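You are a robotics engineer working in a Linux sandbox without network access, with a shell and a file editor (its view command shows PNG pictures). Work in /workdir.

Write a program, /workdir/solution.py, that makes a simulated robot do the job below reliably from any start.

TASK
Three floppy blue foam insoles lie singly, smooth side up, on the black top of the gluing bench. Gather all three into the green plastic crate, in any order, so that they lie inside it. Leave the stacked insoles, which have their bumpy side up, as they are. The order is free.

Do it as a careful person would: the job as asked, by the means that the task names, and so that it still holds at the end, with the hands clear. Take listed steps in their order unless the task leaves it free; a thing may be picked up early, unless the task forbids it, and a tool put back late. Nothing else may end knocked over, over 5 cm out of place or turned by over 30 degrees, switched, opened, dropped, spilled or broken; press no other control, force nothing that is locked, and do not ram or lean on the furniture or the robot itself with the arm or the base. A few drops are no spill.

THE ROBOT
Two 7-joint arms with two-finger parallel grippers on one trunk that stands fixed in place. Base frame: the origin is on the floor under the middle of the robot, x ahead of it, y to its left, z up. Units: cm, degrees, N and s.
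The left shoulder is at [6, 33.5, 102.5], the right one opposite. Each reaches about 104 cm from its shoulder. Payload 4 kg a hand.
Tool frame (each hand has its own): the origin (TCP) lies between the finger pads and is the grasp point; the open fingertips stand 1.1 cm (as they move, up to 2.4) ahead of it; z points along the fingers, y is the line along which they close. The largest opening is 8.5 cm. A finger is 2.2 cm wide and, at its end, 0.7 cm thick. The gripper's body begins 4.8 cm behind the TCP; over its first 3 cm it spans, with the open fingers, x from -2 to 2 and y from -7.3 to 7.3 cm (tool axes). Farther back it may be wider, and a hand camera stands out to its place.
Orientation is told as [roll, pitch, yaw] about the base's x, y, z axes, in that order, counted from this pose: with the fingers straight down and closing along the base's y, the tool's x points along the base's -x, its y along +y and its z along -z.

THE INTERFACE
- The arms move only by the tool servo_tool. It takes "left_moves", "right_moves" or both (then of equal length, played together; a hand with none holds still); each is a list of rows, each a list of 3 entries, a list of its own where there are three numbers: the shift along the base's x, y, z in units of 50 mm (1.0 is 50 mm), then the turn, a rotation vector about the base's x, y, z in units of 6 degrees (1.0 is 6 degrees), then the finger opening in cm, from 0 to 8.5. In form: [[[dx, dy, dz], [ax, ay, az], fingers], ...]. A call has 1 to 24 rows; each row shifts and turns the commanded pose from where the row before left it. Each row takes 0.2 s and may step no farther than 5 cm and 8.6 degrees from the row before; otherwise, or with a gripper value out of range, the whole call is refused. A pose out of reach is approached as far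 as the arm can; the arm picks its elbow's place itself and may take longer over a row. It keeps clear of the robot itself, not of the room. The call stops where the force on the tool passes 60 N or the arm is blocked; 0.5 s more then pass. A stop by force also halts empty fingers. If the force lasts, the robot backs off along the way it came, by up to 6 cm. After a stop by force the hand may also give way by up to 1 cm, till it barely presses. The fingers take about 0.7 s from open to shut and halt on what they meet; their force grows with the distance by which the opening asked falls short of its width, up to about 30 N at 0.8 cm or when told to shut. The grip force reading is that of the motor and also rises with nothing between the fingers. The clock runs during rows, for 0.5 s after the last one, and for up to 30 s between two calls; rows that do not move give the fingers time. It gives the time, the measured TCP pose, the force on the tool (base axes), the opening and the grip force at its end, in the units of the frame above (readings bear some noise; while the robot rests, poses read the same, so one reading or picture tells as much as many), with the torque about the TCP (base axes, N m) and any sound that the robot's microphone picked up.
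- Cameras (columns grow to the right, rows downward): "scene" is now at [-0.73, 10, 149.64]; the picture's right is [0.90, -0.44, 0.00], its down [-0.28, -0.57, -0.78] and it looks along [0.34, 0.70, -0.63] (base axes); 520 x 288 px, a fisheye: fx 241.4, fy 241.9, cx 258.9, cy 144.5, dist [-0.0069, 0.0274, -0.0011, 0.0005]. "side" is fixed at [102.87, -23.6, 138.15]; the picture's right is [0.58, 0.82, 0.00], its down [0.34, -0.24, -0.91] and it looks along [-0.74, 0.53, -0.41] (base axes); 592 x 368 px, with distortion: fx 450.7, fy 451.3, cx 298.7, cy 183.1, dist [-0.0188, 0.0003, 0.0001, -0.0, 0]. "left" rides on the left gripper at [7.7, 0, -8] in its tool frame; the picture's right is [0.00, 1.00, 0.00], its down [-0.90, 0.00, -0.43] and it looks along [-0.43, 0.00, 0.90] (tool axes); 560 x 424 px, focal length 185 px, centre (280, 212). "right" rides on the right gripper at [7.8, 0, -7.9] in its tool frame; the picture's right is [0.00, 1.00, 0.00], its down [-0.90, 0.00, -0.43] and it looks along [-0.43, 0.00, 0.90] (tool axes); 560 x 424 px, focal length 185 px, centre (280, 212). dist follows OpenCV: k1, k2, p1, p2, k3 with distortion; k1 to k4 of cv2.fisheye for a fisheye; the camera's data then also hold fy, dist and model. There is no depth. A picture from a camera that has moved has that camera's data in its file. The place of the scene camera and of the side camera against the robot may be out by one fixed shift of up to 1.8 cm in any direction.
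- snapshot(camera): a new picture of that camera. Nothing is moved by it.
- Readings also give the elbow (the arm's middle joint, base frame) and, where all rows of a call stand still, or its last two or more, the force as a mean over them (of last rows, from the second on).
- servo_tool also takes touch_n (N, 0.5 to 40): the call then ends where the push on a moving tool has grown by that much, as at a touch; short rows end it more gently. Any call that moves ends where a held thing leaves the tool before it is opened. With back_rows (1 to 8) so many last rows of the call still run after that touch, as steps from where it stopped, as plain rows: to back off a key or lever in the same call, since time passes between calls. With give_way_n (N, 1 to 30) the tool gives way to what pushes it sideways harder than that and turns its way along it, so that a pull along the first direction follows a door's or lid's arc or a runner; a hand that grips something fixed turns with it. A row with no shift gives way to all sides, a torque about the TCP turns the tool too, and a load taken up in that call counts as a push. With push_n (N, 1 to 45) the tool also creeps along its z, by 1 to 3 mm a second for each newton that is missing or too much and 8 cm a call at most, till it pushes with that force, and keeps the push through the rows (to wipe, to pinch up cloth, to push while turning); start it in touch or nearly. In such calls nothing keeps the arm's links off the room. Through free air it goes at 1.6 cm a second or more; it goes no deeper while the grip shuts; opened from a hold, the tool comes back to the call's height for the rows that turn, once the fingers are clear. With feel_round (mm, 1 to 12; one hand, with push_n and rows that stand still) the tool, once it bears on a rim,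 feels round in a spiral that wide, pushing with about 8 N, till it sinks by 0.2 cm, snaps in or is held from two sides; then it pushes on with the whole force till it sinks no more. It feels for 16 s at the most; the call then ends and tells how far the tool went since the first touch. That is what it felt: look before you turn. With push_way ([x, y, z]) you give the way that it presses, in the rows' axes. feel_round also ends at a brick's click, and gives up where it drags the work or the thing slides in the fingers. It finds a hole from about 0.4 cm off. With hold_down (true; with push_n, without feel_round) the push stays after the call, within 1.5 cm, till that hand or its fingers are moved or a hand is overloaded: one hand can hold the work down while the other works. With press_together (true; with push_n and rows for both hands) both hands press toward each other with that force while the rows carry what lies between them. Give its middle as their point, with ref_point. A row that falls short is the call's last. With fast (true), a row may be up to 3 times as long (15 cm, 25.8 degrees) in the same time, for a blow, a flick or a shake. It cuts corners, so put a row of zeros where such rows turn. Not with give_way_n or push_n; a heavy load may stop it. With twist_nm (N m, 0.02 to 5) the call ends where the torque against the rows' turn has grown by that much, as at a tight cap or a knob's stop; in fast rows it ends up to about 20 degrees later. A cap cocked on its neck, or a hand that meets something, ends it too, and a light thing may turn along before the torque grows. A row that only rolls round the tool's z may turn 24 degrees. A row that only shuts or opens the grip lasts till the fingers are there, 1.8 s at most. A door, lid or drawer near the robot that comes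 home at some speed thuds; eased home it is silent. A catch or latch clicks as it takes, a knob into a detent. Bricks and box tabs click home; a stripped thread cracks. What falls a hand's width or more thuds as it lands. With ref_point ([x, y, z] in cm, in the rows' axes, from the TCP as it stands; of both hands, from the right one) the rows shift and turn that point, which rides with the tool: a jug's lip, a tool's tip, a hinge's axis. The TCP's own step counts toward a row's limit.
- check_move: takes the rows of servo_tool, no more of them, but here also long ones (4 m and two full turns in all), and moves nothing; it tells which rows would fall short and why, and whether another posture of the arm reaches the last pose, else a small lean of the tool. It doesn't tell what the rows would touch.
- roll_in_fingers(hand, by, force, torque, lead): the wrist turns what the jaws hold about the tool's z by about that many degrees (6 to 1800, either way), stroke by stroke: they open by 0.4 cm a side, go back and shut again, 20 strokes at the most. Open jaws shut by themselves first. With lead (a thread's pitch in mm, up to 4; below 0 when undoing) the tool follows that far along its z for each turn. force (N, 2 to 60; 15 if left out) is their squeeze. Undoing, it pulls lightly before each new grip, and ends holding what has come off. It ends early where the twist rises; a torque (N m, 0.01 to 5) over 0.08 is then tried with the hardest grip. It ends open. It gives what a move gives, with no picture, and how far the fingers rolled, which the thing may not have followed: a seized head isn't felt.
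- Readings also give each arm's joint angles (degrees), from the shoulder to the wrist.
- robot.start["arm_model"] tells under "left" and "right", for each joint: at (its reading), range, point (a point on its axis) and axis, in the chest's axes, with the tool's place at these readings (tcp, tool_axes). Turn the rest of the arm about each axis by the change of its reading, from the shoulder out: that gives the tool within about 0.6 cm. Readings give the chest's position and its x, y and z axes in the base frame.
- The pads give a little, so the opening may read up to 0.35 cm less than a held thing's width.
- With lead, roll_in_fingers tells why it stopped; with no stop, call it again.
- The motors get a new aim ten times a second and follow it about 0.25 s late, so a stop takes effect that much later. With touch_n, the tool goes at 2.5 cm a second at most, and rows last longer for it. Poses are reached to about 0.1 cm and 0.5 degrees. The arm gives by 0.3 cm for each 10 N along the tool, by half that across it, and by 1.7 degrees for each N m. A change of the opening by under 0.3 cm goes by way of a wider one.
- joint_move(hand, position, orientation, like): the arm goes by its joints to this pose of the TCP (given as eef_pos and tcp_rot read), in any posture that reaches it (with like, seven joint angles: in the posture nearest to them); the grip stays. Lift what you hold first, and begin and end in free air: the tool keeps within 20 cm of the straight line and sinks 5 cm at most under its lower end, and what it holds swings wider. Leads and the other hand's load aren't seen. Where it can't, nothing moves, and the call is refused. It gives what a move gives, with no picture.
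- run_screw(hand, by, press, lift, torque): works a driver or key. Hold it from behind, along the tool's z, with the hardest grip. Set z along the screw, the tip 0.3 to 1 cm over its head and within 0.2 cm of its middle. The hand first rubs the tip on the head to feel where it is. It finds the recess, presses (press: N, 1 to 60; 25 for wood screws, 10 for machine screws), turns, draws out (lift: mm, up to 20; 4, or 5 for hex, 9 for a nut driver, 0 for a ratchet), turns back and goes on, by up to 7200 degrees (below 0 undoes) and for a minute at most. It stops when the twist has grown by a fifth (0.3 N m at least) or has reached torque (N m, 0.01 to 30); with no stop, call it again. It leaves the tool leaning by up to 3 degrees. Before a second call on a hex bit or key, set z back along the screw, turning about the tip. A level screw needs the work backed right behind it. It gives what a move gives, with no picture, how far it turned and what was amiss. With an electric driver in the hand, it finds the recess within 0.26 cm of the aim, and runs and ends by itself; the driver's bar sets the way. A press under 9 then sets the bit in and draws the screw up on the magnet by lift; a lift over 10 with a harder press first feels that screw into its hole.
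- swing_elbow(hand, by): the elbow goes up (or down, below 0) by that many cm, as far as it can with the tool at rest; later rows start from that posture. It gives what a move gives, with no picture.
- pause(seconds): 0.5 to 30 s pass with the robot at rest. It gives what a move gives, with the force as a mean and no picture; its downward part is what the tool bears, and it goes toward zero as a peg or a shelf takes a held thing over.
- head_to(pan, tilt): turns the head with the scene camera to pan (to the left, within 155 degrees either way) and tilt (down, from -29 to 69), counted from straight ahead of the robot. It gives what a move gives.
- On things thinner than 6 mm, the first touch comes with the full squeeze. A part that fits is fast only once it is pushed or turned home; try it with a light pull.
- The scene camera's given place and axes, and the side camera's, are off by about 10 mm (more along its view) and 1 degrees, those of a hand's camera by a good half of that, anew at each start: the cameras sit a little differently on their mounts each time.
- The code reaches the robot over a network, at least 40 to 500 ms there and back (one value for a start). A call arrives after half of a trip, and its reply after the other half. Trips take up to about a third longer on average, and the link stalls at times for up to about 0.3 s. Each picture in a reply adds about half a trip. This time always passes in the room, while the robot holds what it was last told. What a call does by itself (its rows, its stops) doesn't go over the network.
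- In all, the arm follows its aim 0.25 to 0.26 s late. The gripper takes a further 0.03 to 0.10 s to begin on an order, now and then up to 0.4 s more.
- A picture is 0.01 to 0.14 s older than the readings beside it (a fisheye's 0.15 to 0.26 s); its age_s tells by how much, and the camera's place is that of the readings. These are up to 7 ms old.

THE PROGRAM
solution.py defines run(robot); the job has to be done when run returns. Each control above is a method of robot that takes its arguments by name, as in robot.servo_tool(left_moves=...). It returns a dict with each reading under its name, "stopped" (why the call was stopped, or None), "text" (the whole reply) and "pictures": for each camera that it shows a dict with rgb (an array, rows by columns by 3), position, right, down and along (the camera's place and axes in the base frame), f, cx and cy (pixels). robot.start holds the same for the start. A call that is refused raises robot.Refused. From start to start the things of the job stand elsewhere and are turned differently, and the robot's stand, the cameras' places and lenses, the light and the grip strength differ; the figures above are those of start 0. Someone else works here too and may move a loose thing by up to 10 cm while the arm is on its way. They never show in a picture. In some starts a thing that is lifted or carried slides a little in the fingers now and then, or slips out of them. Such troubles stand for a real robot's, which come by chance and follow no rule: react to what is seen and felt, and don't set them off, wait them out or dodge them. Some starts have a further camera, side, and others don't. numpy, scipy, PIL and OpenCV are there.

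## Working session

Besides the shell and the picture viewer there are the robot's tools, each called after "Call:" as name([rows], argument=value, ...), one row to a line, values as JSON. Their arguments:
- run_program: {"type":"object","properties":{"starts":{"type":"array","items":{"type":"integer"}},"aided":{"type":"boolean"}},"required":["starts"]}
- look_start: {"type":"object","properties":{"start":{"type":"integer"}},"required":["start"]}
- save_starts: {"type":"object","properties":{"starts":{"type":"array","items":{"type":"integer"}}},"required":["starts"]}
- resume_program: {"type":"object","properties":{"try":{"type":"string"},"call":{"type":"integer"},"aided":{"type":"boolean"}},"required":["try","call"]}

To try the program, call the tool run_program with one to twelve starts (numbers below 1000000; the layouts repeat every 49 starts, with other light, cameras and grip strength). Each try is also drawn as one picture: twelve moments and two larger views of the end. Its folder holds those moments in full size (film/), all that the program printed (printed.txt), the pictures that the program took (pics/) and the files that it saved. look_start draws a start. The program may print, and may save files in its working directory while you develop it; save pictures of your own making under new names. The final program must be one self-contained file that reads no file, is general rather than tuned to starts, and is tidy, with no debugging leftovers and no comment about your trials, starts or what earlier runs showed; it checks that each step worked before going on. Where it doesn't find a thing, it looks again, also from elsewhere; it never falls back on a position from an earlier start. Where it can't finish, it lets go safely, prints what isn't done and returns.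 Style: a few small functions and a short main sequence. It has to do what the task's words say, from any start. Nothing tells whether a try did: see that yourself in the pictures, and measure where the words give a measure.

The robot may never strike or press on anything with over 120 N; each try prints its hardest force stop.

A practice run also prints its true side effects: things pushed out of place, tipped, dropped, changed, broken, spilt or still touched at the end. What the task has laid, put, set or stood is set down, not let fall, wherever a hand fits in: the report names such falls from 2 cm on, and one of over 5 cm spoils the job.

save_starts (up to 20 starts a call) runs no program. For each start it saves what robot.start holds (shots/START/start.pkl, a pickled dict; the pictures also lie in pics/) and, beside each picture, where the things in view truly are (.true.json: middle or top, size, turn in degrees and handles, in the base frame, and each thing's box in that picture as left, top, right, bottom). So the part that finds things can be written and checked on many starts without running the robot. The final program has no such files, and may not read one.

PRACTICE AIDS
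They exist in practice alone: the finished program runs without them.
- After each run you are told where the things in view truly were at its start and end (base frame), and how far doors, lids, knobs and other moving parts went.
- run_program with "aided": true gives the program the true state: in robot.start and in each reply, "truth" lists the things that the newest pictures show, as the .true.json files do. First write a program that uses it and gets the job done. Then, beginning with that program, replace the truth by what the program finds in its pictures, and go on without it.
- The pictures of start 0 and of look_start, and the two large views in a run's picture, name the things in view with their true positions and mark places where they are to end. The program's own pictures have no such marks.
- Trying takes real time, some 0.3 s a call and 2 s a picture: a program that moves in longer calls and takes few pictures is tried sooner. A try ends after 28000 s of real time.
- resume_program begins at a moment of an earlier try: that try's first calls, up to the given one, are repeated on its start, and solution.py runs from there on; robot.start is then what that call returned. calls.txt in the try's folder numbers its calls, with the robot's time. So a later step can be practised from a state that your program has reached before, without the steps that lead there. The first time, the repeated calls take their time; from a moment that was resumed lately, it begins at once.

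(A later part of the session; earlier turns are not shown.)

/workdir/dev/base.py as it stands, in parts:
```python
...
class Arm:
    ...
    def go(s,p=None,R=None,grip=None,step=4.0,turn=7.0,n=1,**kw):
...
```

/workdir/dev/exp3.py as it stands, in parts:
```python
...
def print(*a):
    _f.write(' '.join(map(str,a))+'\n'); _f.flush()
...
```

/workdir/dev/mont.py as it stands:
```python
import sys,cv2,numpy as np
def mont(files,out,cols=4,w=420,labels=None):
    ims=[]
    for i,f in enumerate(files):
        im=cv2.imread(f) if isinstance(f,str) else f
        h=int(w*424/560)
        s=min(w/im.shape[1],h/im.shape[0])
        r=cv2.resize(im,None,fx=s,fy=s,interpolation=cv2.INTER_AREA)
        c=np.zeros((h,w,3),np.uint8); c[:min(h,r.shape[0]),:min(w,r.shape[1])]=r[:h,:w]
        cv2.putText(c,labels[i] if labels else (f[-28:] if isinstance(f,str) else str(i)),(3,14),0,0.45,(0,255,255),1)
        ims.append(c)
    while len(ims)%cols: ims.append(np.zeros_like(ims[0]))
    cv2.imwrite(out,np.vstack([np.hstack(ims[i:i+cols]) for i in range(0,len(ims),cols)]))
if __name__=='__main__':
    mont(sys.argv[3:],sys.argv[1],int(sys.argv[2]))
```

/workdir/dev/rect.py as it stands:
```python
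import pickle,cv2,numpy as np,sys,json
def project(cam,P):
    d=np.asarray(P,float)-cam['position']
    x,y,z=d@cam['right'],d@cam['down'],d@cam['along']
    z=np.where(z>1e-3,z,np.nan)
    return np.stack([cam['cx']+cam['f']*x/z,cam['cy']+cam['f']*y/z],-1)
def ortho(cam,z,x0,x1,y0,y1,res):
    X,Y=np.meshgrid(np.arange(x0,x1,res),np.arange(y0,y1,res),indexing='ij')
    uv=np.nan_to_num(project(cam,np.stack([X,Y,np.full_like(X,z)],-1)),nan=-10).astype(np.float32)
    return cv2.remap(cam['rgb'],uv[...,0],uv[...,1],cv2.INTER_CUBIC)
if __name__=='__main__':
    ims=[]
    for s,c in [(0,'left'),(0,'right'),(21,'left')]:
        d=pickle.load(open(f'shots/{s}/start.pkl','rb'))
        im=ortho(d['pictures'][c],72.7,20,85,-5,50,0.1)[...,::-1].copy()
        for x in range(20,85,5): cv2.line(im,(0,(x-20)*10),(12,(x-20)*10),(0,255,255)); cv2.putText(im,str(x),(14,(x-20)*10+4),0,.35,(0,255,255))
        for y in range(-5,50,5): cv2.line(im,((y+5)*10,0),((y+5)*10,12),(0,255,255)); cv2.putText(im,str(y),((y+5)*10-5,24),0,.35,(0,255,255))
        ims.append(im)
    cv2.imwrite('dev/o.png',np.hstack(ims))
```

View /workdir/dev/m1.png

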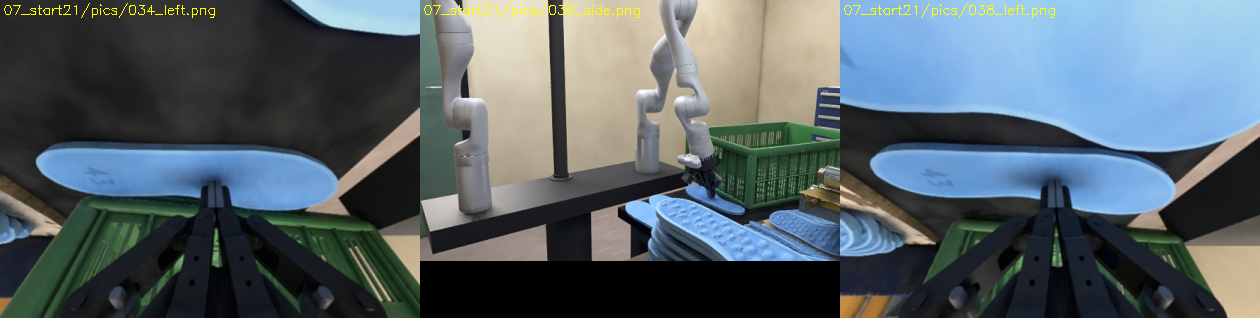

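```bash
cd /workdir; cat > dev/core.py <<'E'
"""Gather the three loose insoles from the gluing bench into the green crate.

One hand does the job, guided by its own camera. It pinches each insole across the waist, gently
enough to keep it flat, and sets it down on the crate's floor. An insole that leaves no room for
the jaws is first slid free with the fingertips.

Lengths are in cm and angles in degrees. A pose is (x, y, heading) in the base frame.
"""
from collections import namedtuple

import cv2
import numpy as np
from scipy.interpolate import splev, splprep
from scipy.optimize import least_squares
from scipy.spatial import cKDTree
from scipy.spatial.transform import Rotation

COUNT = 3
MAX_STEPS = 30

# An insole seen from its smooth side: origin in the waist, first axis toward the toe.
INSOLE = [(-11.7, 0.0), (-10.7, -2.0), (-8.8, -3.1), (-6.5, -3.4), (-4.3, -3.3), (-2.0, -3.25),
          (0.2, -3.4), (2.4, -3.9), (4.5, -4.8), (6.6, -5.6), (8.8, -5.9), (11.0, -5.9),
          (13.2, -5.4), (15.1, -4.1), (15.6, -2.0), (14.8, 0.0), (13.1, 1.5), (11.2, 2.7),
          (9.0, 3.4), (6.8, 3.6), (4.6, 3.7), (2.3, 3.5), (0.1, 3.4), (-2.2, 3.3), (-4.5, 3.3),
          (-6.7, 3.4), (-8.9, 3.2), (-10.9, 2.1), (-11.7, 0.0)]
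THICKNESS, CENTRE, MIDLENGTH = 0.9, (2.7, -0.65), 1.95
CRATE_HALF, CRATE_HEIGHT, CRATE_FLOOR, CRATE_CORNER = np.array([27.0, 19.0]), 20.0, 1.2, 1.5
SLOT_PITCH, SLOT_LIMIT = 11.0, 14.0

# The open hand seen from above, its camera toward the negative first axis.
HAND = [(4.8, 0), (2.3, 7.5), (-2.3, 7.5), (-9.5, 4.5), (-9.5, -4.5), (-2.3, -7.5), (2.3, -7.5)]
FINGERTIPS = [(a, b) for a in (-1.1, 1.1) for b in (-5.0, -4.2, 4.2, 5.0)]
CAMERA_OFFSET = 7.7
OPEN, PINCH, RELEASE = 8.5, 5.3, 7.8
TIP_OPEN, TIP_PINCH, TIP_SHUT = 1.1, 2.05, 2.4      # fingertips ahead of the TCP
CARRY, LOOK = CRATE_HEIGHT + 6.0, CRATE_HEIGHT + 16.0  # TCP heights over the bench
MAX_TWIST, LEAN = 150.0, 20.0
TOUCH_N, GUARD_N = 4.0, 6.0

# side is -1 for the mirrored outline; support is the share of the outline seen against black.
Insole = namedtuple("Insole", "pose side support", defaults=(1, 0.0))


class Setback(Exception):
    """A step did not work as planned."""


# ---------------------------------------------------------------- geometry

def wrap(angle):
    return (angle + 180.0) % 360.0 - 180.0


def unit(angle):
    return np.stack([np.cos(np.radians(angle)), np.sin(np.radians(angle))], -1)


def bearing(vector):
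    return np.degrees(np.arctan2(vector[1], vector[0]))


def apart(a, b):
    return np.linalg.norm(a[:2] - b[:2])


def to_base(points, pose):
    return np.asarray(points, float) @ unit([pose[2], pose[2] + 90]) + pose[:2]


def to_local(points, pose):
    return (np.asarray(points, float) - pose[:2]) @ unit([pose[2], pose[2] + 90]).T


def grid(half, step):
    """A square raster of points round the origin, as rows by columns by 2."""
    ticks = np.arange(-half, half + step / 2, step)
    return np.stack(np.meshgrid(ticks, ticks, indexing="ij"), -1)


SPLINE = splprep(np.transpose(INSOLE), s=0, per=True)[0]
OUTLINE = np.transpose(splev(np.arange(160) / 160, SPLINE))
NORMALS = np.transpose(splev(np.arange(160) / 160, SPLINE, der=1))[:, ::-1] * [1, -1]
NORMALS /= np.linalg.norm(NORMALS, axis=1, keepdims=True)
OUTLINE_TREE = cKDTree(OUTLINE)
HAND_OUTLINE = np.linspace(HAND, np.roll(HAND, 1, 0), 10).reshape(-1, 2)
ORIGIN = Insole(np.zeros(3))


def on_insole(points, insole):
    """Points of an insole's own frame, in the base frame."""
    return to_base(np.asarray(points) * [1, insole.side], insole.pose)


def off_insole(points, insole):
    """How far the points lie outside an insole's outline (below 0 inside)."""
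    local = to_local(points, insole.pose) * [1, insole.side]
    gap, nearest = OUTLINE_TREE.query(local)
    along_normal = np.sum((local - OUTLINE[nearest]) * NORMALS[nearest], -1)
    return np.where(gap < 1.0, along_normal, gap * np.sign(along_normal))


def off_crate(points, crate):
    """How far the points lie outside the crate's footprint (below 0 inside)."""
    over = np.abs(to_local(points, crate)) - CRATE_HALF
    return np.linalg.norm(np.maximum(over, 0), axis=-1) + np.minimum(over.max(-1), 0)


def away_from_crate(point, crate):
    """The direction in which a point gains distance from the crate fastest."""
    angles = np.arange(0.0, 360.0, 3.0)
    return angles[np.argmax(off_crate(point + unit(angles), crate))]


def face(margin):
    """Points that cover an insole's face, keeping a margin from its outline."""
    points = grid(16, 1.0)
    return points[off_insole(points, ORIGIN) < -margin]


def stencil(heading, side):
    """Weights of an insole's face and of a ring round it, for a search by correlation."""
    off = off_insole(grid(18, 0.5), Insole(np.array([0, 0, heading]), side))
    return [(part / part.sum()).astype(np.float32) for part in (off < -0.2, (off > 0.4) & (off < 1.4))]


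FACE, AREA = face(0.6), len(face(0.0))
STENCILS = {(heading, side): stencil(heading, side) for heading in range(0, 360, 6) for side in (1, -1)}


def overlap(insole, other):
    return np.mean(off_insole(on_insole(FACE, insole), other) < 0)


# ---------------------------------------------------------------- seeing

class View:
    """A hand camera's picture with its colour masks and its corrected camera pose."""

    def __init__(self, picture, mount):
        self.picture = picture
        self.focal, self.centre = picture["f"], np.array([picture["cx"], picture["cy"]])
        self.aim(mount)
        self.rgb = cv2.GaussianBlur(np.ascontiguousarray(picture["rgb"], np.uint8), (3, 3), 0.6)
        hue, sat, val = cv2.split(cv2.cvtColor(self.rgb, cv2.COLOR_RGB2HSV))
        red, green, blue = cv2.split(self.rgb.astype(np.int16))
        washed_out = (np.minimum(green, blue) >= 200) & (np.minimum(green, blue) >= red - 4)
        bluish = (hue >= 84) & (hue <= 118) & (sat >= 28) & (val >= 70) | washed_out
        self.blue = bluish & (val > 0.62 * cv2.dilate(val * bluish, np.ones((7, 7))))
        self.dark = ~self.blue & (val < 0.6 * cv2.dilate(val * bluish, np.ones((31, 31))))
        self.green = (hue >= 40) & (hue <= 69) & (sat >= 65) & (green - np.minimum(red, blue) >= 16)
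        rows, cols = np.indices(val.shape)
        outward = np.maximum(np.abs(cols - self.centre[0]) / self.focal - 0.7, 0)
        self.hand = (rows - self.centre[1]) / self.focal > 0.05 + 0.45 * outward
        self.hand &= ~self.blue & ~self.green & (val < 110)

    def aim(self, mount):
        """Apply a correction (shift, rotation vector) of the camera on its mount."""
        axes = np.stack([self.picture[name] for name in ("right", "down", "along")], 1)
        self.origin = self.picture["position"] + axes @ mount[:3]
        self.axes = axes @ Rotation.from_rotvec(mount[3:], degrees=True).as_matrix()

    def on_plane(self, pixels, z):
        """Where the pixels' rays meet the level plane z (far away for rays that miss it)."""
        rays = np.c_[(pixels - self.centre) / self.focal, np.ones(len(pixels))] @ self.axes.T
        return self.origin[:2] + rays[:, :2] * (z - self.origin[2]) / np.minimum(rays[:, 2:], -0.01)

    def sample(self, image, points, z, outside=False):
        """The image's values at the points of the level plane z."""
        rays = np.insert(points - self.origin[:2], 2, z - self.origin[2], -1) @ self.axes
        flat = rays[..., :2] / np.maximum(rays[..., 2:], 1e-3)
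        pixels = np.rint(flat * self.focal + self.centre).astype(int)
        inside = np.clip(pixels, 0, np.array(image.shape[1::-1]) - 1)
        return np.where((inside == pixels).all(-1), image[inside[..., 1], inside[..., 0]], outside)

    def border(self, mask, cover):
        """Pixels on the borders of a mask, except where the hand or a cover cuts it off."""
        found = cv2.findContours(mask.astype(np.uint8), cv2.RETR_LIST, cv2.CHAIN_APPROX_NONE)[0]
        pixels = np.vstack([np.zeros((0, 1, 2), int), *found])[:, 0]
        cut = cv2.dilate((cover | self.hand).astype(np.uint8), np.ones((7, 7)),
                         borderType=cv2.BORDER_CONSTANT, borderValue=1)
        return pixels[cut[pixels[:, 1], pixels[:, 0]] == 0]


def fit_insole(view, z, guess):
    """Fit the outline to the blue borders near a guess; None if no insole lies there."""
    edge = view.on_plane(view.border(view.blue, view.green), z)
    edge, insole = edge[np.linalg.norm(edge - guess.pose[:2], axis=1) < 20], guess
    for reach in (1.5, 0.6):
        near = edge[np.abs(off_insole(edge, insole)) < reach]
        if len(near) < 30:
            return None
        fit = least_squares(lambda pose: off_insole(near, Insole(pose, guess.side)), insole.pose,
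                            loss="cauchy", f_scale=reach / 4, x_scale=[1, 1, 5], max_nfev=30)
        insole = Insole(fit.x, guess.side)
    blue = view.sample(view.blue, on_insole(FACE, insole), z)
    seen = view.sample(~view.hand & ~view.green, on_insole(FACE, insole), z)
    if blue.mean() < 0.4 or blue.sum() < 0.9 * seen.sum():
        return None
    on_edge = cKDTree(near).query(on_insole(OUTLINE, insole))[0] < 0.55
    on_black = view.sample(view.dark, on_insole(OUTLINE + NORMALS, insole), z)
    return insole._replace(support=np.mean(on_edge & on_black))


def is_smooth(view, z, insole):
    """Whether the face lacks the fine contrast of the bumpy side."""
    red = view.rgb[..., 0] + np.float32(1)
    contrast = np.abs(cv2.GaussianBlur(red, (0, 0), 1) / cv2.GaussianBlur(red, (0, 0), 2.5) - 1)
    return np.median(view.sample(contrast, on_insole(face(1.6), insole), z, 0.0)) < 0.012


def find_insoles(view, z):
    """The insoles that lie singly on black at the level z, the most clearly outlined first."""
    points = grid(60, 0.5) + view.origin[:2]
    blue = view.sample(view.blue, points, z)
    bare = view.sample(~view.blue & ~view.hand & ~view.green, points, z)
    black = view.sample(view.dark & ~view.hand, points, z)
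    inner, outer = np.float32(blue - 2.0 * bare), np.float32(black - 1.0 * blue)
    best, shapes = np.zeros(blue.shape), np.zeros(blue.shape + (2,))
    for shape, (body, ring) in STENCILS.items():
        score = cv2.filter2D(inner, -1, body) + cv2.filter2D(outer, -1, ring)
        shapes[score > best] = shape
        best = np.maximum(best, score)
    likely = best > 0.7
    points, shapes, best, found = points[likely], shapes[likely], best[likely], []
    while best.any() and len(found) < 2 * COUNT:
        at = best.argmax()
        guess = Insole(np.append(points[at], shapes[at, 0]), shapes[at, 1])
        best[off_insole(points, guess) < 0] = 0
        insole = fit_insole(view, z, guess)
        if insole and insole.support > 0.4 and all(overlap(insole, other) < 0.6 for other in found):
            found.append(insole)
    return sorted(found, key=lambda insole: -insole.support)


def find_smooth_insoles(view, z):
    return [insole for insole in find_insoles(view, z) if is_smooth(view, z, insole)][:COUNT]


def find_level(view):
    """The level at which the picture's insoles have their true size, and those insoles."""
    trials = [(z, find_smooth_insoles(view, z)) for z in range(61, 89, 3)]
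    return max(trials, key=lambda trial: sum(insole.support for insole in trial[1]))


def calibrate(sightings, z):
    """The camera's mounting error and the insoles' level that make all sightings agree."""
    poses, groups = [], []
    for view, insoles in sightings:
        pixels = view.border(view.blue, view.green)
        for insole in insoles:
            index = next((i for i, pose in enumerate(poses) if apart(pose, insole.pose) < 4
                          and abs(wrap(pose[2] - insole.pose[2])) < 10), len(poses))
            if index == len(poses):
                poses.append(insole.pose)
            near = np.abs(off_insole(view.on_plane(pixels, z), insole)) < 0.7
            groups.append((view, pixels[near][::2], index, insole.side))

    def misfit(x):
        mount, level, blur, places = x[:6], x[6], x[7], x[8:].reshape(-1, 3)
        parts = [0.3 * mount]
        for view, pixels, index, side in groups:
            view.aim(mount)
            parts.append(off_insole(view.on_plane(pixels, level), Insole(places[index], side)) + blur)
        return np.concatenate(parts)

    fit = least_squares(misfit, np.concatenate([np.zeros(6), [z, 0.1], *poses]), loss="soft_l1",
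                        f_scale=0.15, max_nfev=40)
    if len(groups) < len(poses) + 2 or np.median(np.abs(fit.fun)) > 0.12:
        raise Setback("the views of the insoles do not agree")
    return fit.x[:6], fit.x[6]


def crate_patch(view, bench):
    """The mask of the largest green patch within the arm's range, with its cut-off parts."""
    green = cv2.morphologyEx(view.green.astype(np.uint8), cv2.MORPH_CLOSE, np.ones((3, 3)))
    green = cv2.morphologyEx(green, cv2.MORPH_OPEN, np.ones((3, 3)))
    _, labels, stats, middles = cv2.connectedComponentsWithStats(green)
    middles = view.on_plane(np.nan_to_num(middles), bench + CRATE_HEIGHT / 2)
    areas = stats[:, cv2.CC_STAT_AREA] * (np.linalg.norm(middles - view.origin[:2], axis=1) < 110)
    areas[0] = 0
    if areas.max() < 1500:
        return None, None
    middle = middles[areas.argmax()]
    belongs = (areas > 0.05 * areas.max()) & (np.linalg.norm(middles - middle, axis=1) < 45)
    return belongs[labels], middle


def off_silhouette(points, crate, view, bench):
    """How far points of the rim's plane lie outside the crate as the camera sees it."""
    arcs = unit(np.add.outer([0, 90, 180, 270], [0, 45, 90]))
    rim = np.sign(arcs[:, 1:2]) * (CRATE_HALF - CRATE_CORNER) + CRATE_CORNER * arcs
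    rim = to_base(rim.reshape(-1, 2), crate)
    foot = rim + (view.origin[:2] - rim) * CRATE_HEIGHT / (view.origin[2] - bench)
    corners = np.vstack([rim, foot])
    hull = corners[cv2.convexHull(np.float32(corners), returnPoints=False)[:, 0]]
    normals = (np.roll(hull, -1, 0) - hull)[:, ::-1] * [1, -1]
    normals /= np.linalg.norm(normals, axis=1, keepdims=True) + 1e-9
    return np.max(points @ normals.T - np.sum(hull * normals, 1), 1)


def find_crate(views, bench):
    """The crate's pose from its silhouettes; None unless the views leave only one answer."""
    edges, hulls, middle = [], [], None
    for view in views:
        patch, spot = crate_patch(view, bench)
        if patch is not None:
            hull = cv2.convexHull(cv2.findNonZero(patch.astype(np.uint8)))
            edge = view.border(patch, view.blue)[::2]
            outer = np.array([cv2.pointPolygonTest(hull, p.tolist(), True) < 2.5 for p in edge], bool)
            edges.append((view, view.on_plane(edge[outer], bench + CRATE_HEIGHT)))
            hulls.append((view, view.on_plane(hull[:, 0], bench + CRATE_HEIGHT)))
            middle = spot
    count = sum(len(points) for _, points in edges)
    if count < 60:
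        return None

    def misfit(crate):
        gaps = [off_silhouette(points, crate, view, bench) for view, points in edges]
        spill = [off_silhouette(points, crate, view, bench).clip(0) for view, points in hulls]
        return np.concatenate(gaps + spill)

    fits = [least_squares(misfit, [*middle, heading], loss="soft_l1", f_scale=0.3, x_scale=[1, 1, 2],
                          max_nfev=40) for heading in range(0, 180, 20)]
    best = min(fits, key=lambda fit: fit.cost)
    good = np.abs(best.fun[:count]) < 0.8
    slopes = best.jac[:count][good, :2]
    pinned = np.linalg.eigvalsh(slopes.T @ slopes)[0] > 12
    rivals = [fit for fit in fits if apart(fit.x, best.x) > 2.5 and fit.cost < 1.5 * best.cost + 3]
    return best.x if good.mean() > 0.85 and pinned and not rivals else None


# ---------------------------------------------------------------- moving

class Hand:
    """One arm with its fingers pointing down, moved to absolute places."""

    def __init__(self, robot, side):
        self.robot, self.side, self.reply = robot, side, robot.start
        model = robot.start["arm_model"][side]
        shoulder, elbow, wrist = np.array(model["point"])[[1, 3, 5]]
        self.shoulder = shoulder + robot.start["chest position"]
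        self.span = np.linalg.norm(elbow - shoulder) + np.linalg.norm(wrist - elbow) - 1.2
        self.length = np.linalg.norm(wrist - model["tcp"])
        self.sense = np.sign(model["axis"][0][2])
        self.outward = np.sign(self.shoulder[1])
        self.mount, self.opening = np.zeros(6), OPEN

    def read(self, name):
        return np.array(self.reply[f"{self.side}_{name}"], float)

    @property
    def place(self):
        return self.read("eef_pos")

    @property
    def yaw(self):
        return self.read("tcp_rot")[2]

    def holds(self):
        return self.opening == PINCH and self.read("grip_force") > 4.0

    def look(self):
        return View(self.robot.snapshot(camera=self.side)["pictures"][self.side], self.mount)

    def facing(self, xy):
        """The yaw that leaves the wrist joint in the middle of its range at this place."""
        return bearing(self.shoulder[:2] - xy)

    def twist(self, xy, yaw):
        return wrap(yaw - self.facing(xy))

    def radius(self, z):
        return np.sqrt(self.span ** 2 - (z + self.length - self.shoulder[2]) ** 2)

    def reaches(self, xy, z):
        return apart(xy, self.shoulder) <= self.radius(z)

    def within_reach(self, xy, z):
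        """The place nearest to xy that the hand reaches comfortably at the height z."""
        distance = np.clip(apart(xy, self.shoulder), 24.0, self.radius(z))
        return self.shoulder[:2] - distance * unit(self.facing(xy))

    def travel(self, xy, z, yaw):
        """Go through free air by the joints, into the plain posture with the elbow up."""
        turn, twist = wrap(self.facing(xy) + 180), self.twist(xy, yaw)
        like = [self.sense * turn, 10, 0, 90, 0, 80, self.sense * twist]
        self.reply = self.robot.joint_move(hand=self.side, position=[*map(float, xy), float(z)],
                                           orientation=[0.0, 0.0, float(wrap(yaw))],
                                           like=list(map(float, like)))
        self.confirm(np.append(xy, z), yaw)

    def steer(self, xy, z, yaw=None, lean=0.0, opening=None, step=4.0, rows=1, **feel):
        """Head for a pose in a straight line; tells why the call stopped early, if it did."""
        start, tilt, grip = self.place, self.read("tcp_rot"), self.opening
        yaw = tilt[2] if yaw is None else yaw
        self.opening = grip if opening is None else opening
        turn = (self.twist(xy, yaw) - self.twist(start[:2], tilt[2])
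                + wrap(self.facing(xy) - self.facing(start[:2])))
        shift, change = np.append(xy, z) - start, np.array([-tilt[0], -lean - tilt[1], turn])
        count = int(np.ceil(max(rows, np.linalg.norm(shift) / step, np.linalg.norm(change) / 7.5)))
        parts = np.linspace(0, 1, count + 1)
        way = Rotation.from_euler("xyz", tilt + np.outer(parts, change), degrees=True)
        turns = (way[1:] * way[:-1].inv()).as_rotvec(degrees=True)
        moves = [[(shift / count / 5).tolist(), (axis / 6).tolist(), float(width)]
                 for axis, width in zip(turns, np.linspace(grip, self.opening, count + 1)[1:])]
        for first in range(0, count, 24):
            self.reply = self.robot.servo_tool(**{f"{self.side}_moves": moves[first:first + 24]}, **feel)
            if self.reply["stopped"]:
                break
        return self.reply["stopped"]

    def move(self, xy, z, yaw=None, **how):
        """Go to a pose in a straight line and check that the hand got there."""
        stopped = self.steer(xy, z, yaw, **how)
        if stopped:
            raise Setback(stopped)
        self.confirm(np.append(xy, z), yaw)

    def confirm(self, place, yaw):
        if np.linalg.norm(self.place - place) > 1.2 or yaw is not None and abs(wrap(self.yaw - yaw)) > 4:
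            raise Setback("the hand fell short of its aim")

    def feel_down(self, xy, z, yaw=None, lean=0.0):
        """Sink gently till the fingertips touch, to z at the lowest; gives the TCP's height."""
        if not self.steer(xy, z, yaw, lean, step=0.4, touch_n=TOUCH_N):
            raise Setback("the fingers found nothing to touch")
        return self.place[2]


# ---------------------------------------------------------------- the job

FLOOR = grid(25, 1.0)[:, 8:-8]  # the crate's floor, in the crate's own frame


class Job:
    """What is known of the bench, the crate and the insoles, and the steps of the work."""

    def __init__(self, robot):
        self.hands = [Hand(robot, side) for side in ("left", "right")]
        self.first_views = [View(robot.start["pictures"][hand.side], hand.mount) for hand in self.hands
                            if hand.side in robot.start["pictures"]]
        self.hand = None
        self.level = None       # the insoles' upper face, as the camera sees it
        self.felt = np.inf      # the bench top, as the fingers feel it
        self.home = None        # the middle of where the insoles were found
        self.crate = None
        self.surveyed = False
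        self.filled = np.zeros(FLOOR.shape[:2], bool)
        self.delivered = 0
        self.held = None        # the held insole's side, and its heading less the hand's yaw
        self.missed = None      # where the last grasp came up empty

    @property
    def bench(self):
        return self.level - THICKNESS

    @property
    def count(self):
        return max(self.delivered, int(self.filled.sum() / AREA + 0.6))

    # ------------------------------------------------------------ looking

    def wide_views(self):
        """The pictures at hand, then pictures from a sweep of each arm."""
        yield from self.first_views
        for angle in (0, 45, 90):
            for hand in self.hands:
                spot = hand.shoulder[:2] + 40 * unit(hand.outward * angle)
                hand.travel(spot, max(hand.place[2], hand.shoulder[2] + 10), hand.facing(spot))
                yield hand.look()

    def get_bearings(self):
        """Find the insoles and the crate roughly, choose the hand and park the other."""
        views, insoles, crates = [], [], []
        for view in self.wide_views():
            views.append(view)
            if not insoles:
                self.level, insoles = find_level(view)
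            crates = [spot for _, spot in (crate_patch(v, self.bench) for v in views) if spot is not None]
            if insoles and crates:
                break
        else:
            raise Setback("the insoles or the crate are not in sight")
        self.home = np.mean([on_insole(CENTRE, insole) for insole in insoles], 0)
        self.crate = np.append(crates[0], 0.0)
        worker, idle = sorted(self.hands, key=lambda hand: max(apart(hand.shoulder, self.home),
                                                               apart(hand.shoulder, self.crate)))
        spot = idle.shoulder[:2] + 33 * unit(idle.outward * 35)
        idle.travel(spot, self.bench + LOOK + 6, idle.facing(spot) + idle.twist(idle.place[:2], idle.yaw) / 2)
        self.hand = worker

    def look_over(self, spot, height=LOOK, twist=0.0):
        """Bring the camera over a spot, as near as the arm allows, and take a picture."""
        hand, z = self.hand, self.bench + height
        yaw = hand.facing(spot) + twist
        xy = hand.within_reach(spot + CAMERA_OFFSET * unit(yaw), z)
        if abs(hand.read("joint angles")[2]) > 50 and not hand.holds():
            hand.move(hand.within_reach(hand.place[:2], self.bench + LOOK), self.bench + LOOK)
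            hand.travel(xy, max(z, self.bench + LOOK), yaw)
        hand.move(xy, z, yaw)
        return hand.look()

    def survey(self):
        """See the insoles from several sides, which also calibrates the hand's camera."""
        if self.hand is None:
            self.get_bearings()
        self.hand.mount, sightings = np.zeros(6), []
        sense = np.sign(self.hand.twist(self.hand.place[:2], self.hand.yaw))
        for sideways, height, twist in ((0, LOOK + 4, 120), (7, CARRY + 2, 40), (-7, LOOK, -50)):
            spot = self.home + sideways * unit(self.hand.facing(self.home) + 90)
            view = self.look_over(spot, height, sense * twist)
            insoles = find_smooth_insoles(view, self.level)
            sightings.append((view, insoles))
            if len(insoles) == COUNT:
                self.home = np.mean([on_insole(CENTRE, insole) for insole in insoles], 0)
        self.hand.mount, self.level = calibrate(sightings, self.level)
        self.look_over(self.crate[:2])
        self.surveyed = True

    def locate_crate(self):
        """Measure the crate from where the hand is, and from above it if that is not enough."""
        views = []
        for twist in (None, 0, 60, -60):
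            views.append(self.hand.look() if twist is None else self.look_over(self.crate[:2], LOOK, twist))
            crate = find_crate(views, self.bench)
            if crate is not None:
                self.crate = np.append(crate[:2], self.crate[2] + wrap(2 * (crate[2] - self.crate[2])) / 2)
                return views[-1]
            spot = crate_patch(views[-1], self.bench)[1]
            if spot is not None and off_crate(spot, self.crate) > 0:
                self.crate[:2] = spot
        raise Setback("the crate is not clearly in sight")

    def note_contents(self, view):
        """Mark the parts of the crate's floor that a view from above shows covered."""
        if off_crate(view.origin[:2], self.crate) < -2:
            blue = view.sample(view.blue, to_base(FLOOR, self.crate), self.level + CRATE_FLOOR)
            self.filled |= cv2.morphologyEx(np.uint8(blue), cv2.MORPH_OPEN, np.ones((3, 3))) > 0

    def find_loose(self):
        """The insoles still on the bench, sought where they lay and then round the crate."""
        around = to_base([(1.3, 0), (0, 1.4), (-1.3, 0), (0, -1.4)] * CRATE_HALF, self.crate)
        spots = [self.home, self.crate[:2], *sorted(around, key=lambda spot: apart(spot, self.home))]
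        for spot, twist in [(spot, twist) for twist in (0, 70) for spot in spots]:
            if self.count >= COUNT:
                break
            view = self.look_over(spot, LOOK, twist)
            self.note_contents(view)
            loose = [insole for insole in find_insoles(view, self.level)
                     if off_crate(insole.pose[:2], self.crate) > 0
                     and (is_smooth(view, self.level, insole) or self.held and insole.support > 0.6)]
            if loose:
                return loose
        return []

    # ------------------------------------------------------------ picking up

    def plan_grasp(self, insole, others):
        """The room that the hand has to spare at an insole's waist, and its yaw there."""
        xy, options = insole.pose[:2], []
        for yaw in (insole.pose[2], insole.pose[2] + 180):
            if abs(self.hand.twist(xy, yaw)) < MAX_TWIST:
                pose = np.append(xy, yaw)
                rooms = [off_crate(to_base(HAND_OUTLINE, pose), self.crate).min() - 1.3]
                rooms += [off_insole(to_base(FINGERTIPS, pose), other).min() - 0.4 for other in others]
                options.append((min(rooms), yaw))
        return max(options, key=lambda option: min(option[0], 0))

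    def fetch(self):
        """Pick up the next insole, or make room for that; False if none is left to fetch."""
        self.note_contents(self.locate_crate())
        loose = self.find_loose()
        if not loose:
            return False
        plans = [(insole, [other for other in loose if other is not insole]) for insole in loose]
        insole, others = max(plans, key=lambda plan: (min(self.plan_grasp(*plan)[0], 0),
                                                      -off_crate(plan[0].pose[:2], self.crate)))
        room, yaw = self.plan_grasp(insole, others)
        missed_before = self.missed is not None and apart(self.missed, insole.pose) < 5
        self.missed = None
        if room < 0 or missed_before:
            self.slide(insole, others)
        else:
            self.pick(insole, yaw)
        return True

    def recheck(self, insole):
        """The insole's pose in a new picture; a setback if it no longer lies where it did."""
        seen = fit_insole(self.hand.look(), self.level, insole)
        if seen is None or apart(seen.pose, insole.pose) > 1.5 or abs(seen.pose[2] - insole.pose[2]) > 6:
            raise Setback("the insole is not where it was")
        return seen

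    def pick(self, insole, yaw):
        """Come down round the waist, feel the bench, pinch the foam and lift it."""
        hand, turned = self.hand, yaw - insole.pose[2]
        hand.move(hand.within_reach(insole.pose[:2], self.bench + CARRY), self.bench + CARRY, yaw, opening=OPEN)
        for height in (13.0, 5.5):
            insole = self.recheck(insole)
            hand.move(insole.pose[:2], self.bench + height, insole.pose[2] + turned, touch_n=GUARD_N)
        insole = self.recheck(insole)
        xy, yaw = insole.pose[:2], insole.pose[2] + turned
        hand.move(xy, self.bench + 4.0, yaw, touch_n=GUARD_N)
        ground = hand.feel_down(xy, self.bench - 1.5, yaw) - TIP_OPEN
        hand.move(xy, ground + TIP_PINCH, yaw, opening=PINCH, rows=4)
        self.held, self.missed = (insole.side, -turned), xy
        if hand.holds():
            xy = xy + unit(away_from_crate(xy, self.crate)) * np.clip(
                3.0 - off_crate(on_insole(OUTLINE, insole), self.crate).min(), 0, 3)
            hand.move(xy, ground + 6.0, step=1.5)
        view = hand.look()
        between = to_base(grid(1.5, 0.5), np.append(hand.place[:2], yaw))
        if not hand.holds() or view.sample(view.blue, between, hand.place[2] - 1.2).mean() < 0.5:
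            hand.move(hand.place[:2], hand.place[2], opening=OPEN, rows=2)
            raise Setback("the grasp came up empty")
        self.felt, self.missed = min(self.felt, ground), None
        self.rise()

    def plan_slide(self, insole, others):
        """The shortest shift, toward the free bench, after which the insole can be grasped."""
        def cost(shift):
            moved = Insole(insole.pose + np.append(shift, 0), insole.side)
            lack = max(1.5 - self.plan_grasp(moved, others)[0], 0)
            crowding = sum(overlap(moved, other) for other in others)
            squeezed = max(-off_crate(on_insole(OUTLINE[::4], moved), self.crate).min(), 0)
            return (10 * (lack + squeezed) + 50 * crowding + np.linalg.norm(shift)
                    + 0.7 * apart(on_insole(CENTRE, moved), self.home))

        return min((length * unit(angle) for length in range(3, 16, 2) for angle in range(0, 360, 15)), key=cost)

    def slide(self, insole, others):
        """Press on the insole with shut fingers, leaning away from the crate, and draw it free."""
        hand, shift, centre = self.hand, self.plan_slide(insole, others), on_insole(CENTRE, insole)
        twist = hand.twist(centre, away_from_crate(centre, self.crate) + 180)
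        yaw = hand.facing(centre) + np.clip(twist, -MAX_TWIST, MAX_TWIST)
        xy = centre - TIP_SHUT * np.sin(np.radians(LEAN)) * unit(yaw)
        above = hand.within_reach(xy - 4 * unit(yaw), self.bench + CARRY)
        hand.move(above, self.bench + CARRY, yaw, opening=OPEN)
        self.recheck(insole)
        hand.move(above, self.bench + CARRY, yaw, lean=LEAN, opening=0.0)
        hand.move(xy, self.level + 6.0, yaw, lean=LEAN, touch_n=GUARD_N)
        z = hand.feel_down(xy, self.level, yaw, LEAN)
        hand.move(xy + shift, z, yaw, lean=LEAN, step=0.6, push_n=TOUCH_N, push_way=[0, 0, -1])
        hand.move(xy + shift, z + 3.0, yaw, lean=LEAN)
        self.rise()

    # ------------------------------------------------------------ setting down

    def slots(self, yaw):
        """Hand poses for three insoles side by side across the crate, as far as the arm reaches."""
        across = -MIDLENGTH * unit(yaw + self.held[1])
        places = [(u, to_base([u, 0], self.crate) + across) for u in np.arange(-SLOT_LIMIT, SLOT_LIMIT + 0.1, 0.5)]
        low = [u for u, xy in places if self.hand.reaches(xy, self.bench + 7)]
        high = [xy for u, xy in places if self.hand.reaches(xy, self.bench + CARRY)]
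        if not high:
            return []
        pitch = min(SLOT_PITCH, (low[-1] - low[0]) / 2)
        middle = np.clip(0, low[0] + pitch, low[-1] - pitch)
        spots = [to_base([middle + step * pitch, 0], self.crate) + across for step in (0, 1, -1)]
        return [(xy, min(high, key=lambda entry: apart(entry, xy)), yaw, pitch) for xy in spots
                if abs(self.hand.twist(xy, yaw)) < MAX_TWIST]

    def lying_at(self, xy, yaw):
        """The held insole, were the hand at this pose."""
        return Insole(np.append(xy, yaw + self.held[1]), self.held[0])

    def taken(self, xy, yaw):
        """The share of the held insole that would lie on others at this hand pose."""
        return np.sum(off_insole(to_base(FLOOR[self.filled], self.crate), self.lying_at(xy, yaw)) < 0) / AREA

    def deliver(self):
        """Carry the held insole over the crate, set it on the floor and see that it lies there."""
        hand = self.hand
        inner = np.clip(to_local(hand.place[:2], self.crate), 12 - CRATE_HALF, CRATE_HALF - 12)
        xy = hand.within_reach(to_base(inner, self.crate), self.bench + LOOK)
        twist = np.clip(hand.twist(xy, hand.yaw), -MAX_TWIST, MAX_TWIST)
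        hand.move(xy, self.bench + LOOK, hand.facing(xy) + twist)
        self.locate_crate()
        options = self.slots(self.crate[2] + 90) + self.slots(self.crate[2] - 90)
        if not options:
            raise Setback("the crate is out of reach")
        xy, entry, yaw, _ = min(options, key=lambda slot: (
            -round(slot[3]), round(10 * self.taken(slot[0], slot[2])),
            round(apart(slot[0], self.crate) / 6), abs(hand.twist(slot[0], slot[2])) // 90, -slot[0][0]))
        hand.move(entry, self.bench + CARRY, yaw)
        ground = self.felt + CRATE_FLOOR + THICKNESS * (self.taken(xy, yaw) > 0.05)
        hand.move(xy, ground + 5.5, yaw, touch_n=GUARD_N)
        self.set_down(ground)
        hand.move(xy, ground + 5.5, yaw)
        hand.move(entry, self.bench + CARRY, yaw, opening=OPEN)
        hand.move(hand.within_reach(entry, self.bench + LOOK), self.bench + LOOK)
        view = hand.look()
        if view.sample(view.blue, on_insole(FACE, self.lying_at(xy, yaw)), ground + THICKNESS).mean() < 0.6:
            raise Setback("the insole is not seen where it was set down")
        self.delivered += 1

    def set_down(self, ground):
        """Lower the held insole till it all but rests, without pressing on it, and let go."""
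        hand = self.hand
        hand.steer(hand.place[:2], ground + TIP_PINCH + 0.4, step=0.4, touch_n=TOUCH_N)
        if not hand.holds():
            raise Setback("the insole left the fingers")
        hand.move(hand.place[:2], hand.place[2], opening=RELEASE, rows=4)

    def rise(self):
        """Bring the hand upright and above the crate's rim; empty fingers open there."""
        hand = self.hand
        z = max(hand.place[2], self.bench + CARRY)
        hand.move(hand.within_reach(hand.place[:2], z), z, lean=-hand.read("tcp_rot")[1])
        hand.move(hand.place[:2], z, opening=PINCH if hand.holds() else OPEN)

    def step(self):
        """Do what is due next; False once nothing more can be done."""
        if not self.surveyed:
            self.survey()
            return True
        self.rise()
        if self.hand.holds():
            self.deliver()
            return True
        return self.fetch()

    def withdraw(self):
        """Put back anything still held and leave the hand high over the bench."""
        if self.hand is None:
            return
        self.rise()
        if self.hand.holds():
            self.hand.move(self.home, self.bench + CARRY)
            self.hand.move(self.home, self.bench + 7.0, touch_n=GUARD_N)
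            self.set_down(self.felt)
            self.rise()
        self.hand.move(self.hand.within_reach(self.home, self.bench + LOOK), self.bench + LOOK,
                       self.hand.facing(self.home))


def run(robot):
    job = Job(robot)
    for _ in range(MAX_STEPS):
        try:
            if not job.step():
                break
        except (Setback, robot.Refused) as setback:
            print("Setback:", setback)
    try:
        job.withdraw()
    except (Setback, robot.Refused) as setback:
        print("Could not withdraw the hand:", setback)
    if job.count >= COUNT:
        print("Done: all three insoles lie in the crate.")
    else:
        print(f"Not done: {COUNT - job.count} of the {COUNT} insoles could not be brought into the crate.")
E
cat > dev/test_off.py <<'E'
import sys,pickle,json,time,glob,numpy as np
sys.path.insert(0,'dev')
from core import *
np.set_printoptions(suppress=True,precision=1)
Z=np.zeros(6)
for s in range(0,30):
    d=pickle.load(open(f'shots/{s}/start.pkl','rb'))
    v=View(d['pictures']['left'],Z); t0=time.time()
    z,I=find_level(v)
    print(s,z,[round(float(i.support),2) for i in I],crate_patch(v,z-.9)[1],'%.1fs'%(time.time()-t0),end=' | ' if s%2==0 else '\n')
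for d in sorted(glob.glob('runs/006_*')):
    L=pickle.load(open(d+'/log.pkl','rb'))
    C=[t for l in L for t in l['truth'] if 'crate' in t['name'] and 'top' in t][0]
    S=[]
    for l in L[:3]+[L[5]]:
        v=View(l['pic'],Z); S.append((v,find_smooth_insoles(v,72.9)))
    m,z=calibrate(S,72.9)
    o=[]
    for l in L:
        if l['tag'] in('crate','placed','bench') or (l['tag']=='over' and l['pos'][2]>100):
            cr=find_crate([View(l['pic'],m)],z-0.9)
            o.append(l['tag'][0]+('-' if cr is None else '%.1f/%.0f'%(apart(cr,np.array(C['top'])),abs(wrap(2*(cr[2]-C['yaw']))/2))))
    print(d[-7:],[len(s[1]) for s in S],' '.join(o))
E
python3 dev/test_off.py
```

```text
0 73 [1.0, 1.0, 0.79] [31.6 80.9] 8.6s | 1 70 [0.91, 0.91, 0.82] [25.3 83. ] 8.6s
2 70 [0.88, 0.77, 0.46] [37.1 76.2] 9.7s | 3 70 [0.88, 0.88, 0.84] [31.6 76.8] 9.4s
4 70 [0.85, 0.85, 0.83] [38.3 85. ] 9.9s | 5 70 [0.94, 0.93, 0.86] [30.1 77.7] 11.4s
6 73 [1.0, 1.0, 0.85] [31.6 76. ] 10.7s | 7 73 [1.0, 1.0, 0.81] [33.9 77.6] 13.3s
8 70 [0.88, 0.87, 0.81] [27.2 78.8] 10.7s | 9 73 [0.94, 0.94, 0.86] [29.9 77.9] 10.9s
10 73 [0.97, 0.96, 0.72] [29.3 73.7] 9.4s | 11 70 [0.89, 0.87, 0.87] [26.3 86.8] 9.4s
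12 70 [0.84, 0.83, 0.83] [35.8 91.9] 9.5s | 13 73 [1.0, 1.0, 0.66] [34.1 77.9] 11.4s
14 73 [0.96, 0.54] [75.8 34.1] 9.8s | 15 70 [0.96, 0.92, 0.9] [25.  74.1] 12.3s
16 73 [0.93, 0.93, 0.88] [29.3 80.9] 15.9s | 17 73 [1.0, 0.96, 0.89] [35.2 79. ] 12.6s
18 73 [1.0, 0.99, 0.67] [31.9 80.3] 14.6s | 19 73 [1.0, 1.0, 0.89] [41.6 75.4] 11.6s
20 70 [0.92, 0.91, 0.66] [34.3 74. ] 11.7s | 21 70 [0.94, 0.86, 0.59] [38.6 73.6] 9.2s
22 73 [1.0, 1.0, 0.79] [37.1 82.2] 9.8s | 23 73 [1.0, 1.0, 0.81] [26.9 74.2] 9.6s
24 73 [1.0, 1.0, 0.91] [38.1 75.9] 10.1s | 25 73 [1.0, 1.0, 0.93] [32.7 74.2] 9.6s
26 73 [0.98, 0.91, 0.74] [30.7 72.8] 9.7s | 27 70 [0.84, 0.84, 0.82] [33.2 76. ] 9.3s
28 73 [0.99, 0.97, 0.83] [26.4 71.1] 8.8s | 29 67 [0.83, 0.82, 0.69] [31.3 86.3] 9.2s
start11 [3, 3, 3, 3] c0.3/0 b- o- p0.1/0 b- o- p0.2/1 b- o- p0.1/0 b-
start12 [3, 3, 3, 3] c0.1/0 b1.3/0 o0.1/0 p0.2/0 b- o0.1/0 o0.1/0 p- b- o0.1/0 p0.0/0 b-
start13 [3, 3, 3, 3] c0.2/1 b- o- p- b- o- p- b- o- p- b-
start15 [3, 3, 3, 3] c0.3/0 b- o11.0/89 p0.2/0 b- o0.2/0 p- b- o0.2/0 p0.4/0 b-
start16 [3, 3, 3, 3] c0.3/0 b- o- p0.1/1 b- o0.1/0 p0.2/0 b- o0.4/0 p0.2/1 b-
start17 [3, 3, 3, 3] c0.2/0 b- o- p0.2/0 b- o0.2/0 p0.2/0 b- o0.4/1 p0.2/1 b-
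start18 [3, 3, 3, 3] c- b- o- p0.4/2 b- o- p- b- o- p- b-
start22 [3, 3, 3, 3] c0.3/0 b- o- p0.3/0 b- o11.6/90 o- p- b- o0.5/0 p0.3/1 b-
start25 [3, 3, 3, 3] c0.2/0 b- o- p0.2/1 b- o- p- b- o- p0.1/0 b-
_start7 [3, 3, 3, 3] c0.2/0 b- o- p0.1/0 b- o0.3/0 p0.5/1 b- o0.1/0 p- b-
_start8 [3, 3, 3, 3] c0.2/0 b- o11.2/90 p- b- o0.4/0 p0.3/0 b- o- p0.4/0 b-
_start9 [3, 3, 3, 3] c0.1/0 b- o- p0.1/0 b- o0.1/0 p0.1/0 b- o- p0.2/0 b-
```

```bash
cd /workdir; cat > dev/showcrate.py <<'E'
import sys,pickle,numpy as np
sys.path.insert(0,'dev')
from core import *
from mont import mont
from rect import project
def draw(v,bench,crates):
    im=v.picture['rgb'][...,::-1].copy()
    patch,_=crate_patch(v,bench)
    if patch is not None:
        im[patch]=(im[patch]*0.6+np.array([0,100,0])).astype(np.uint8)
        hull=cv2.convexHull(cv2.findNonZero(patch.astype(np.uint8)))
        for p in v.border(patch,v.blue):
            if cv2.pointPolygonTest(hull,p.tolist(),True)<2.5: cv2.circle(im,tuple(p.tolist()),2,(0,0,255),-1)
    for c,col in crates:
        if c is None: continue
        P=to_base(np.linspace([[1,1],[1,-1],[-1,-1],[-1,1]],[[1,-1],[-1,-1],[-1,1],[1,1]],40).reshape(-1,2)*CRATE_HALF,np.array(c))
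        for u in project(v.picture,np.c_[P,np.full(len(P),bench+20)]):
            if np.isfinite(u).all() and abs(u).max()<2000: cv2.circle(im,(int(u[0]),int(u[1])),1,col,-1)
    return im
if __name__=='__main__':
    ims=[]
    for s,tag,k in [(15,'over',0),(8,'over',0),(22,'over',2),(13,'over',0),(13,'placed',0),(18,'crate',0),(25,'over',2),(11,'over',2)]:
        L=pickle.load(open(f'runs/006_start{s}/log.pkl','rb'))
        C=[t for l in L for t in l['truth'] if 'crate' in t['name'] and 'top' in t][0]
        l=[l for l in L if l['tag']==tag][k]; v=View(l['pic'],np.zeros(6))
        ims.append(draw(v,72,[([*C['top'][:2],C['yaw']],(0,255,255)),(find_crate([v],72),(255,0,255))]))
    mont(ims,'dev/m1.png',4,w=420)
E
python3 dev/showcrate.py
```

```text
(no output)
```

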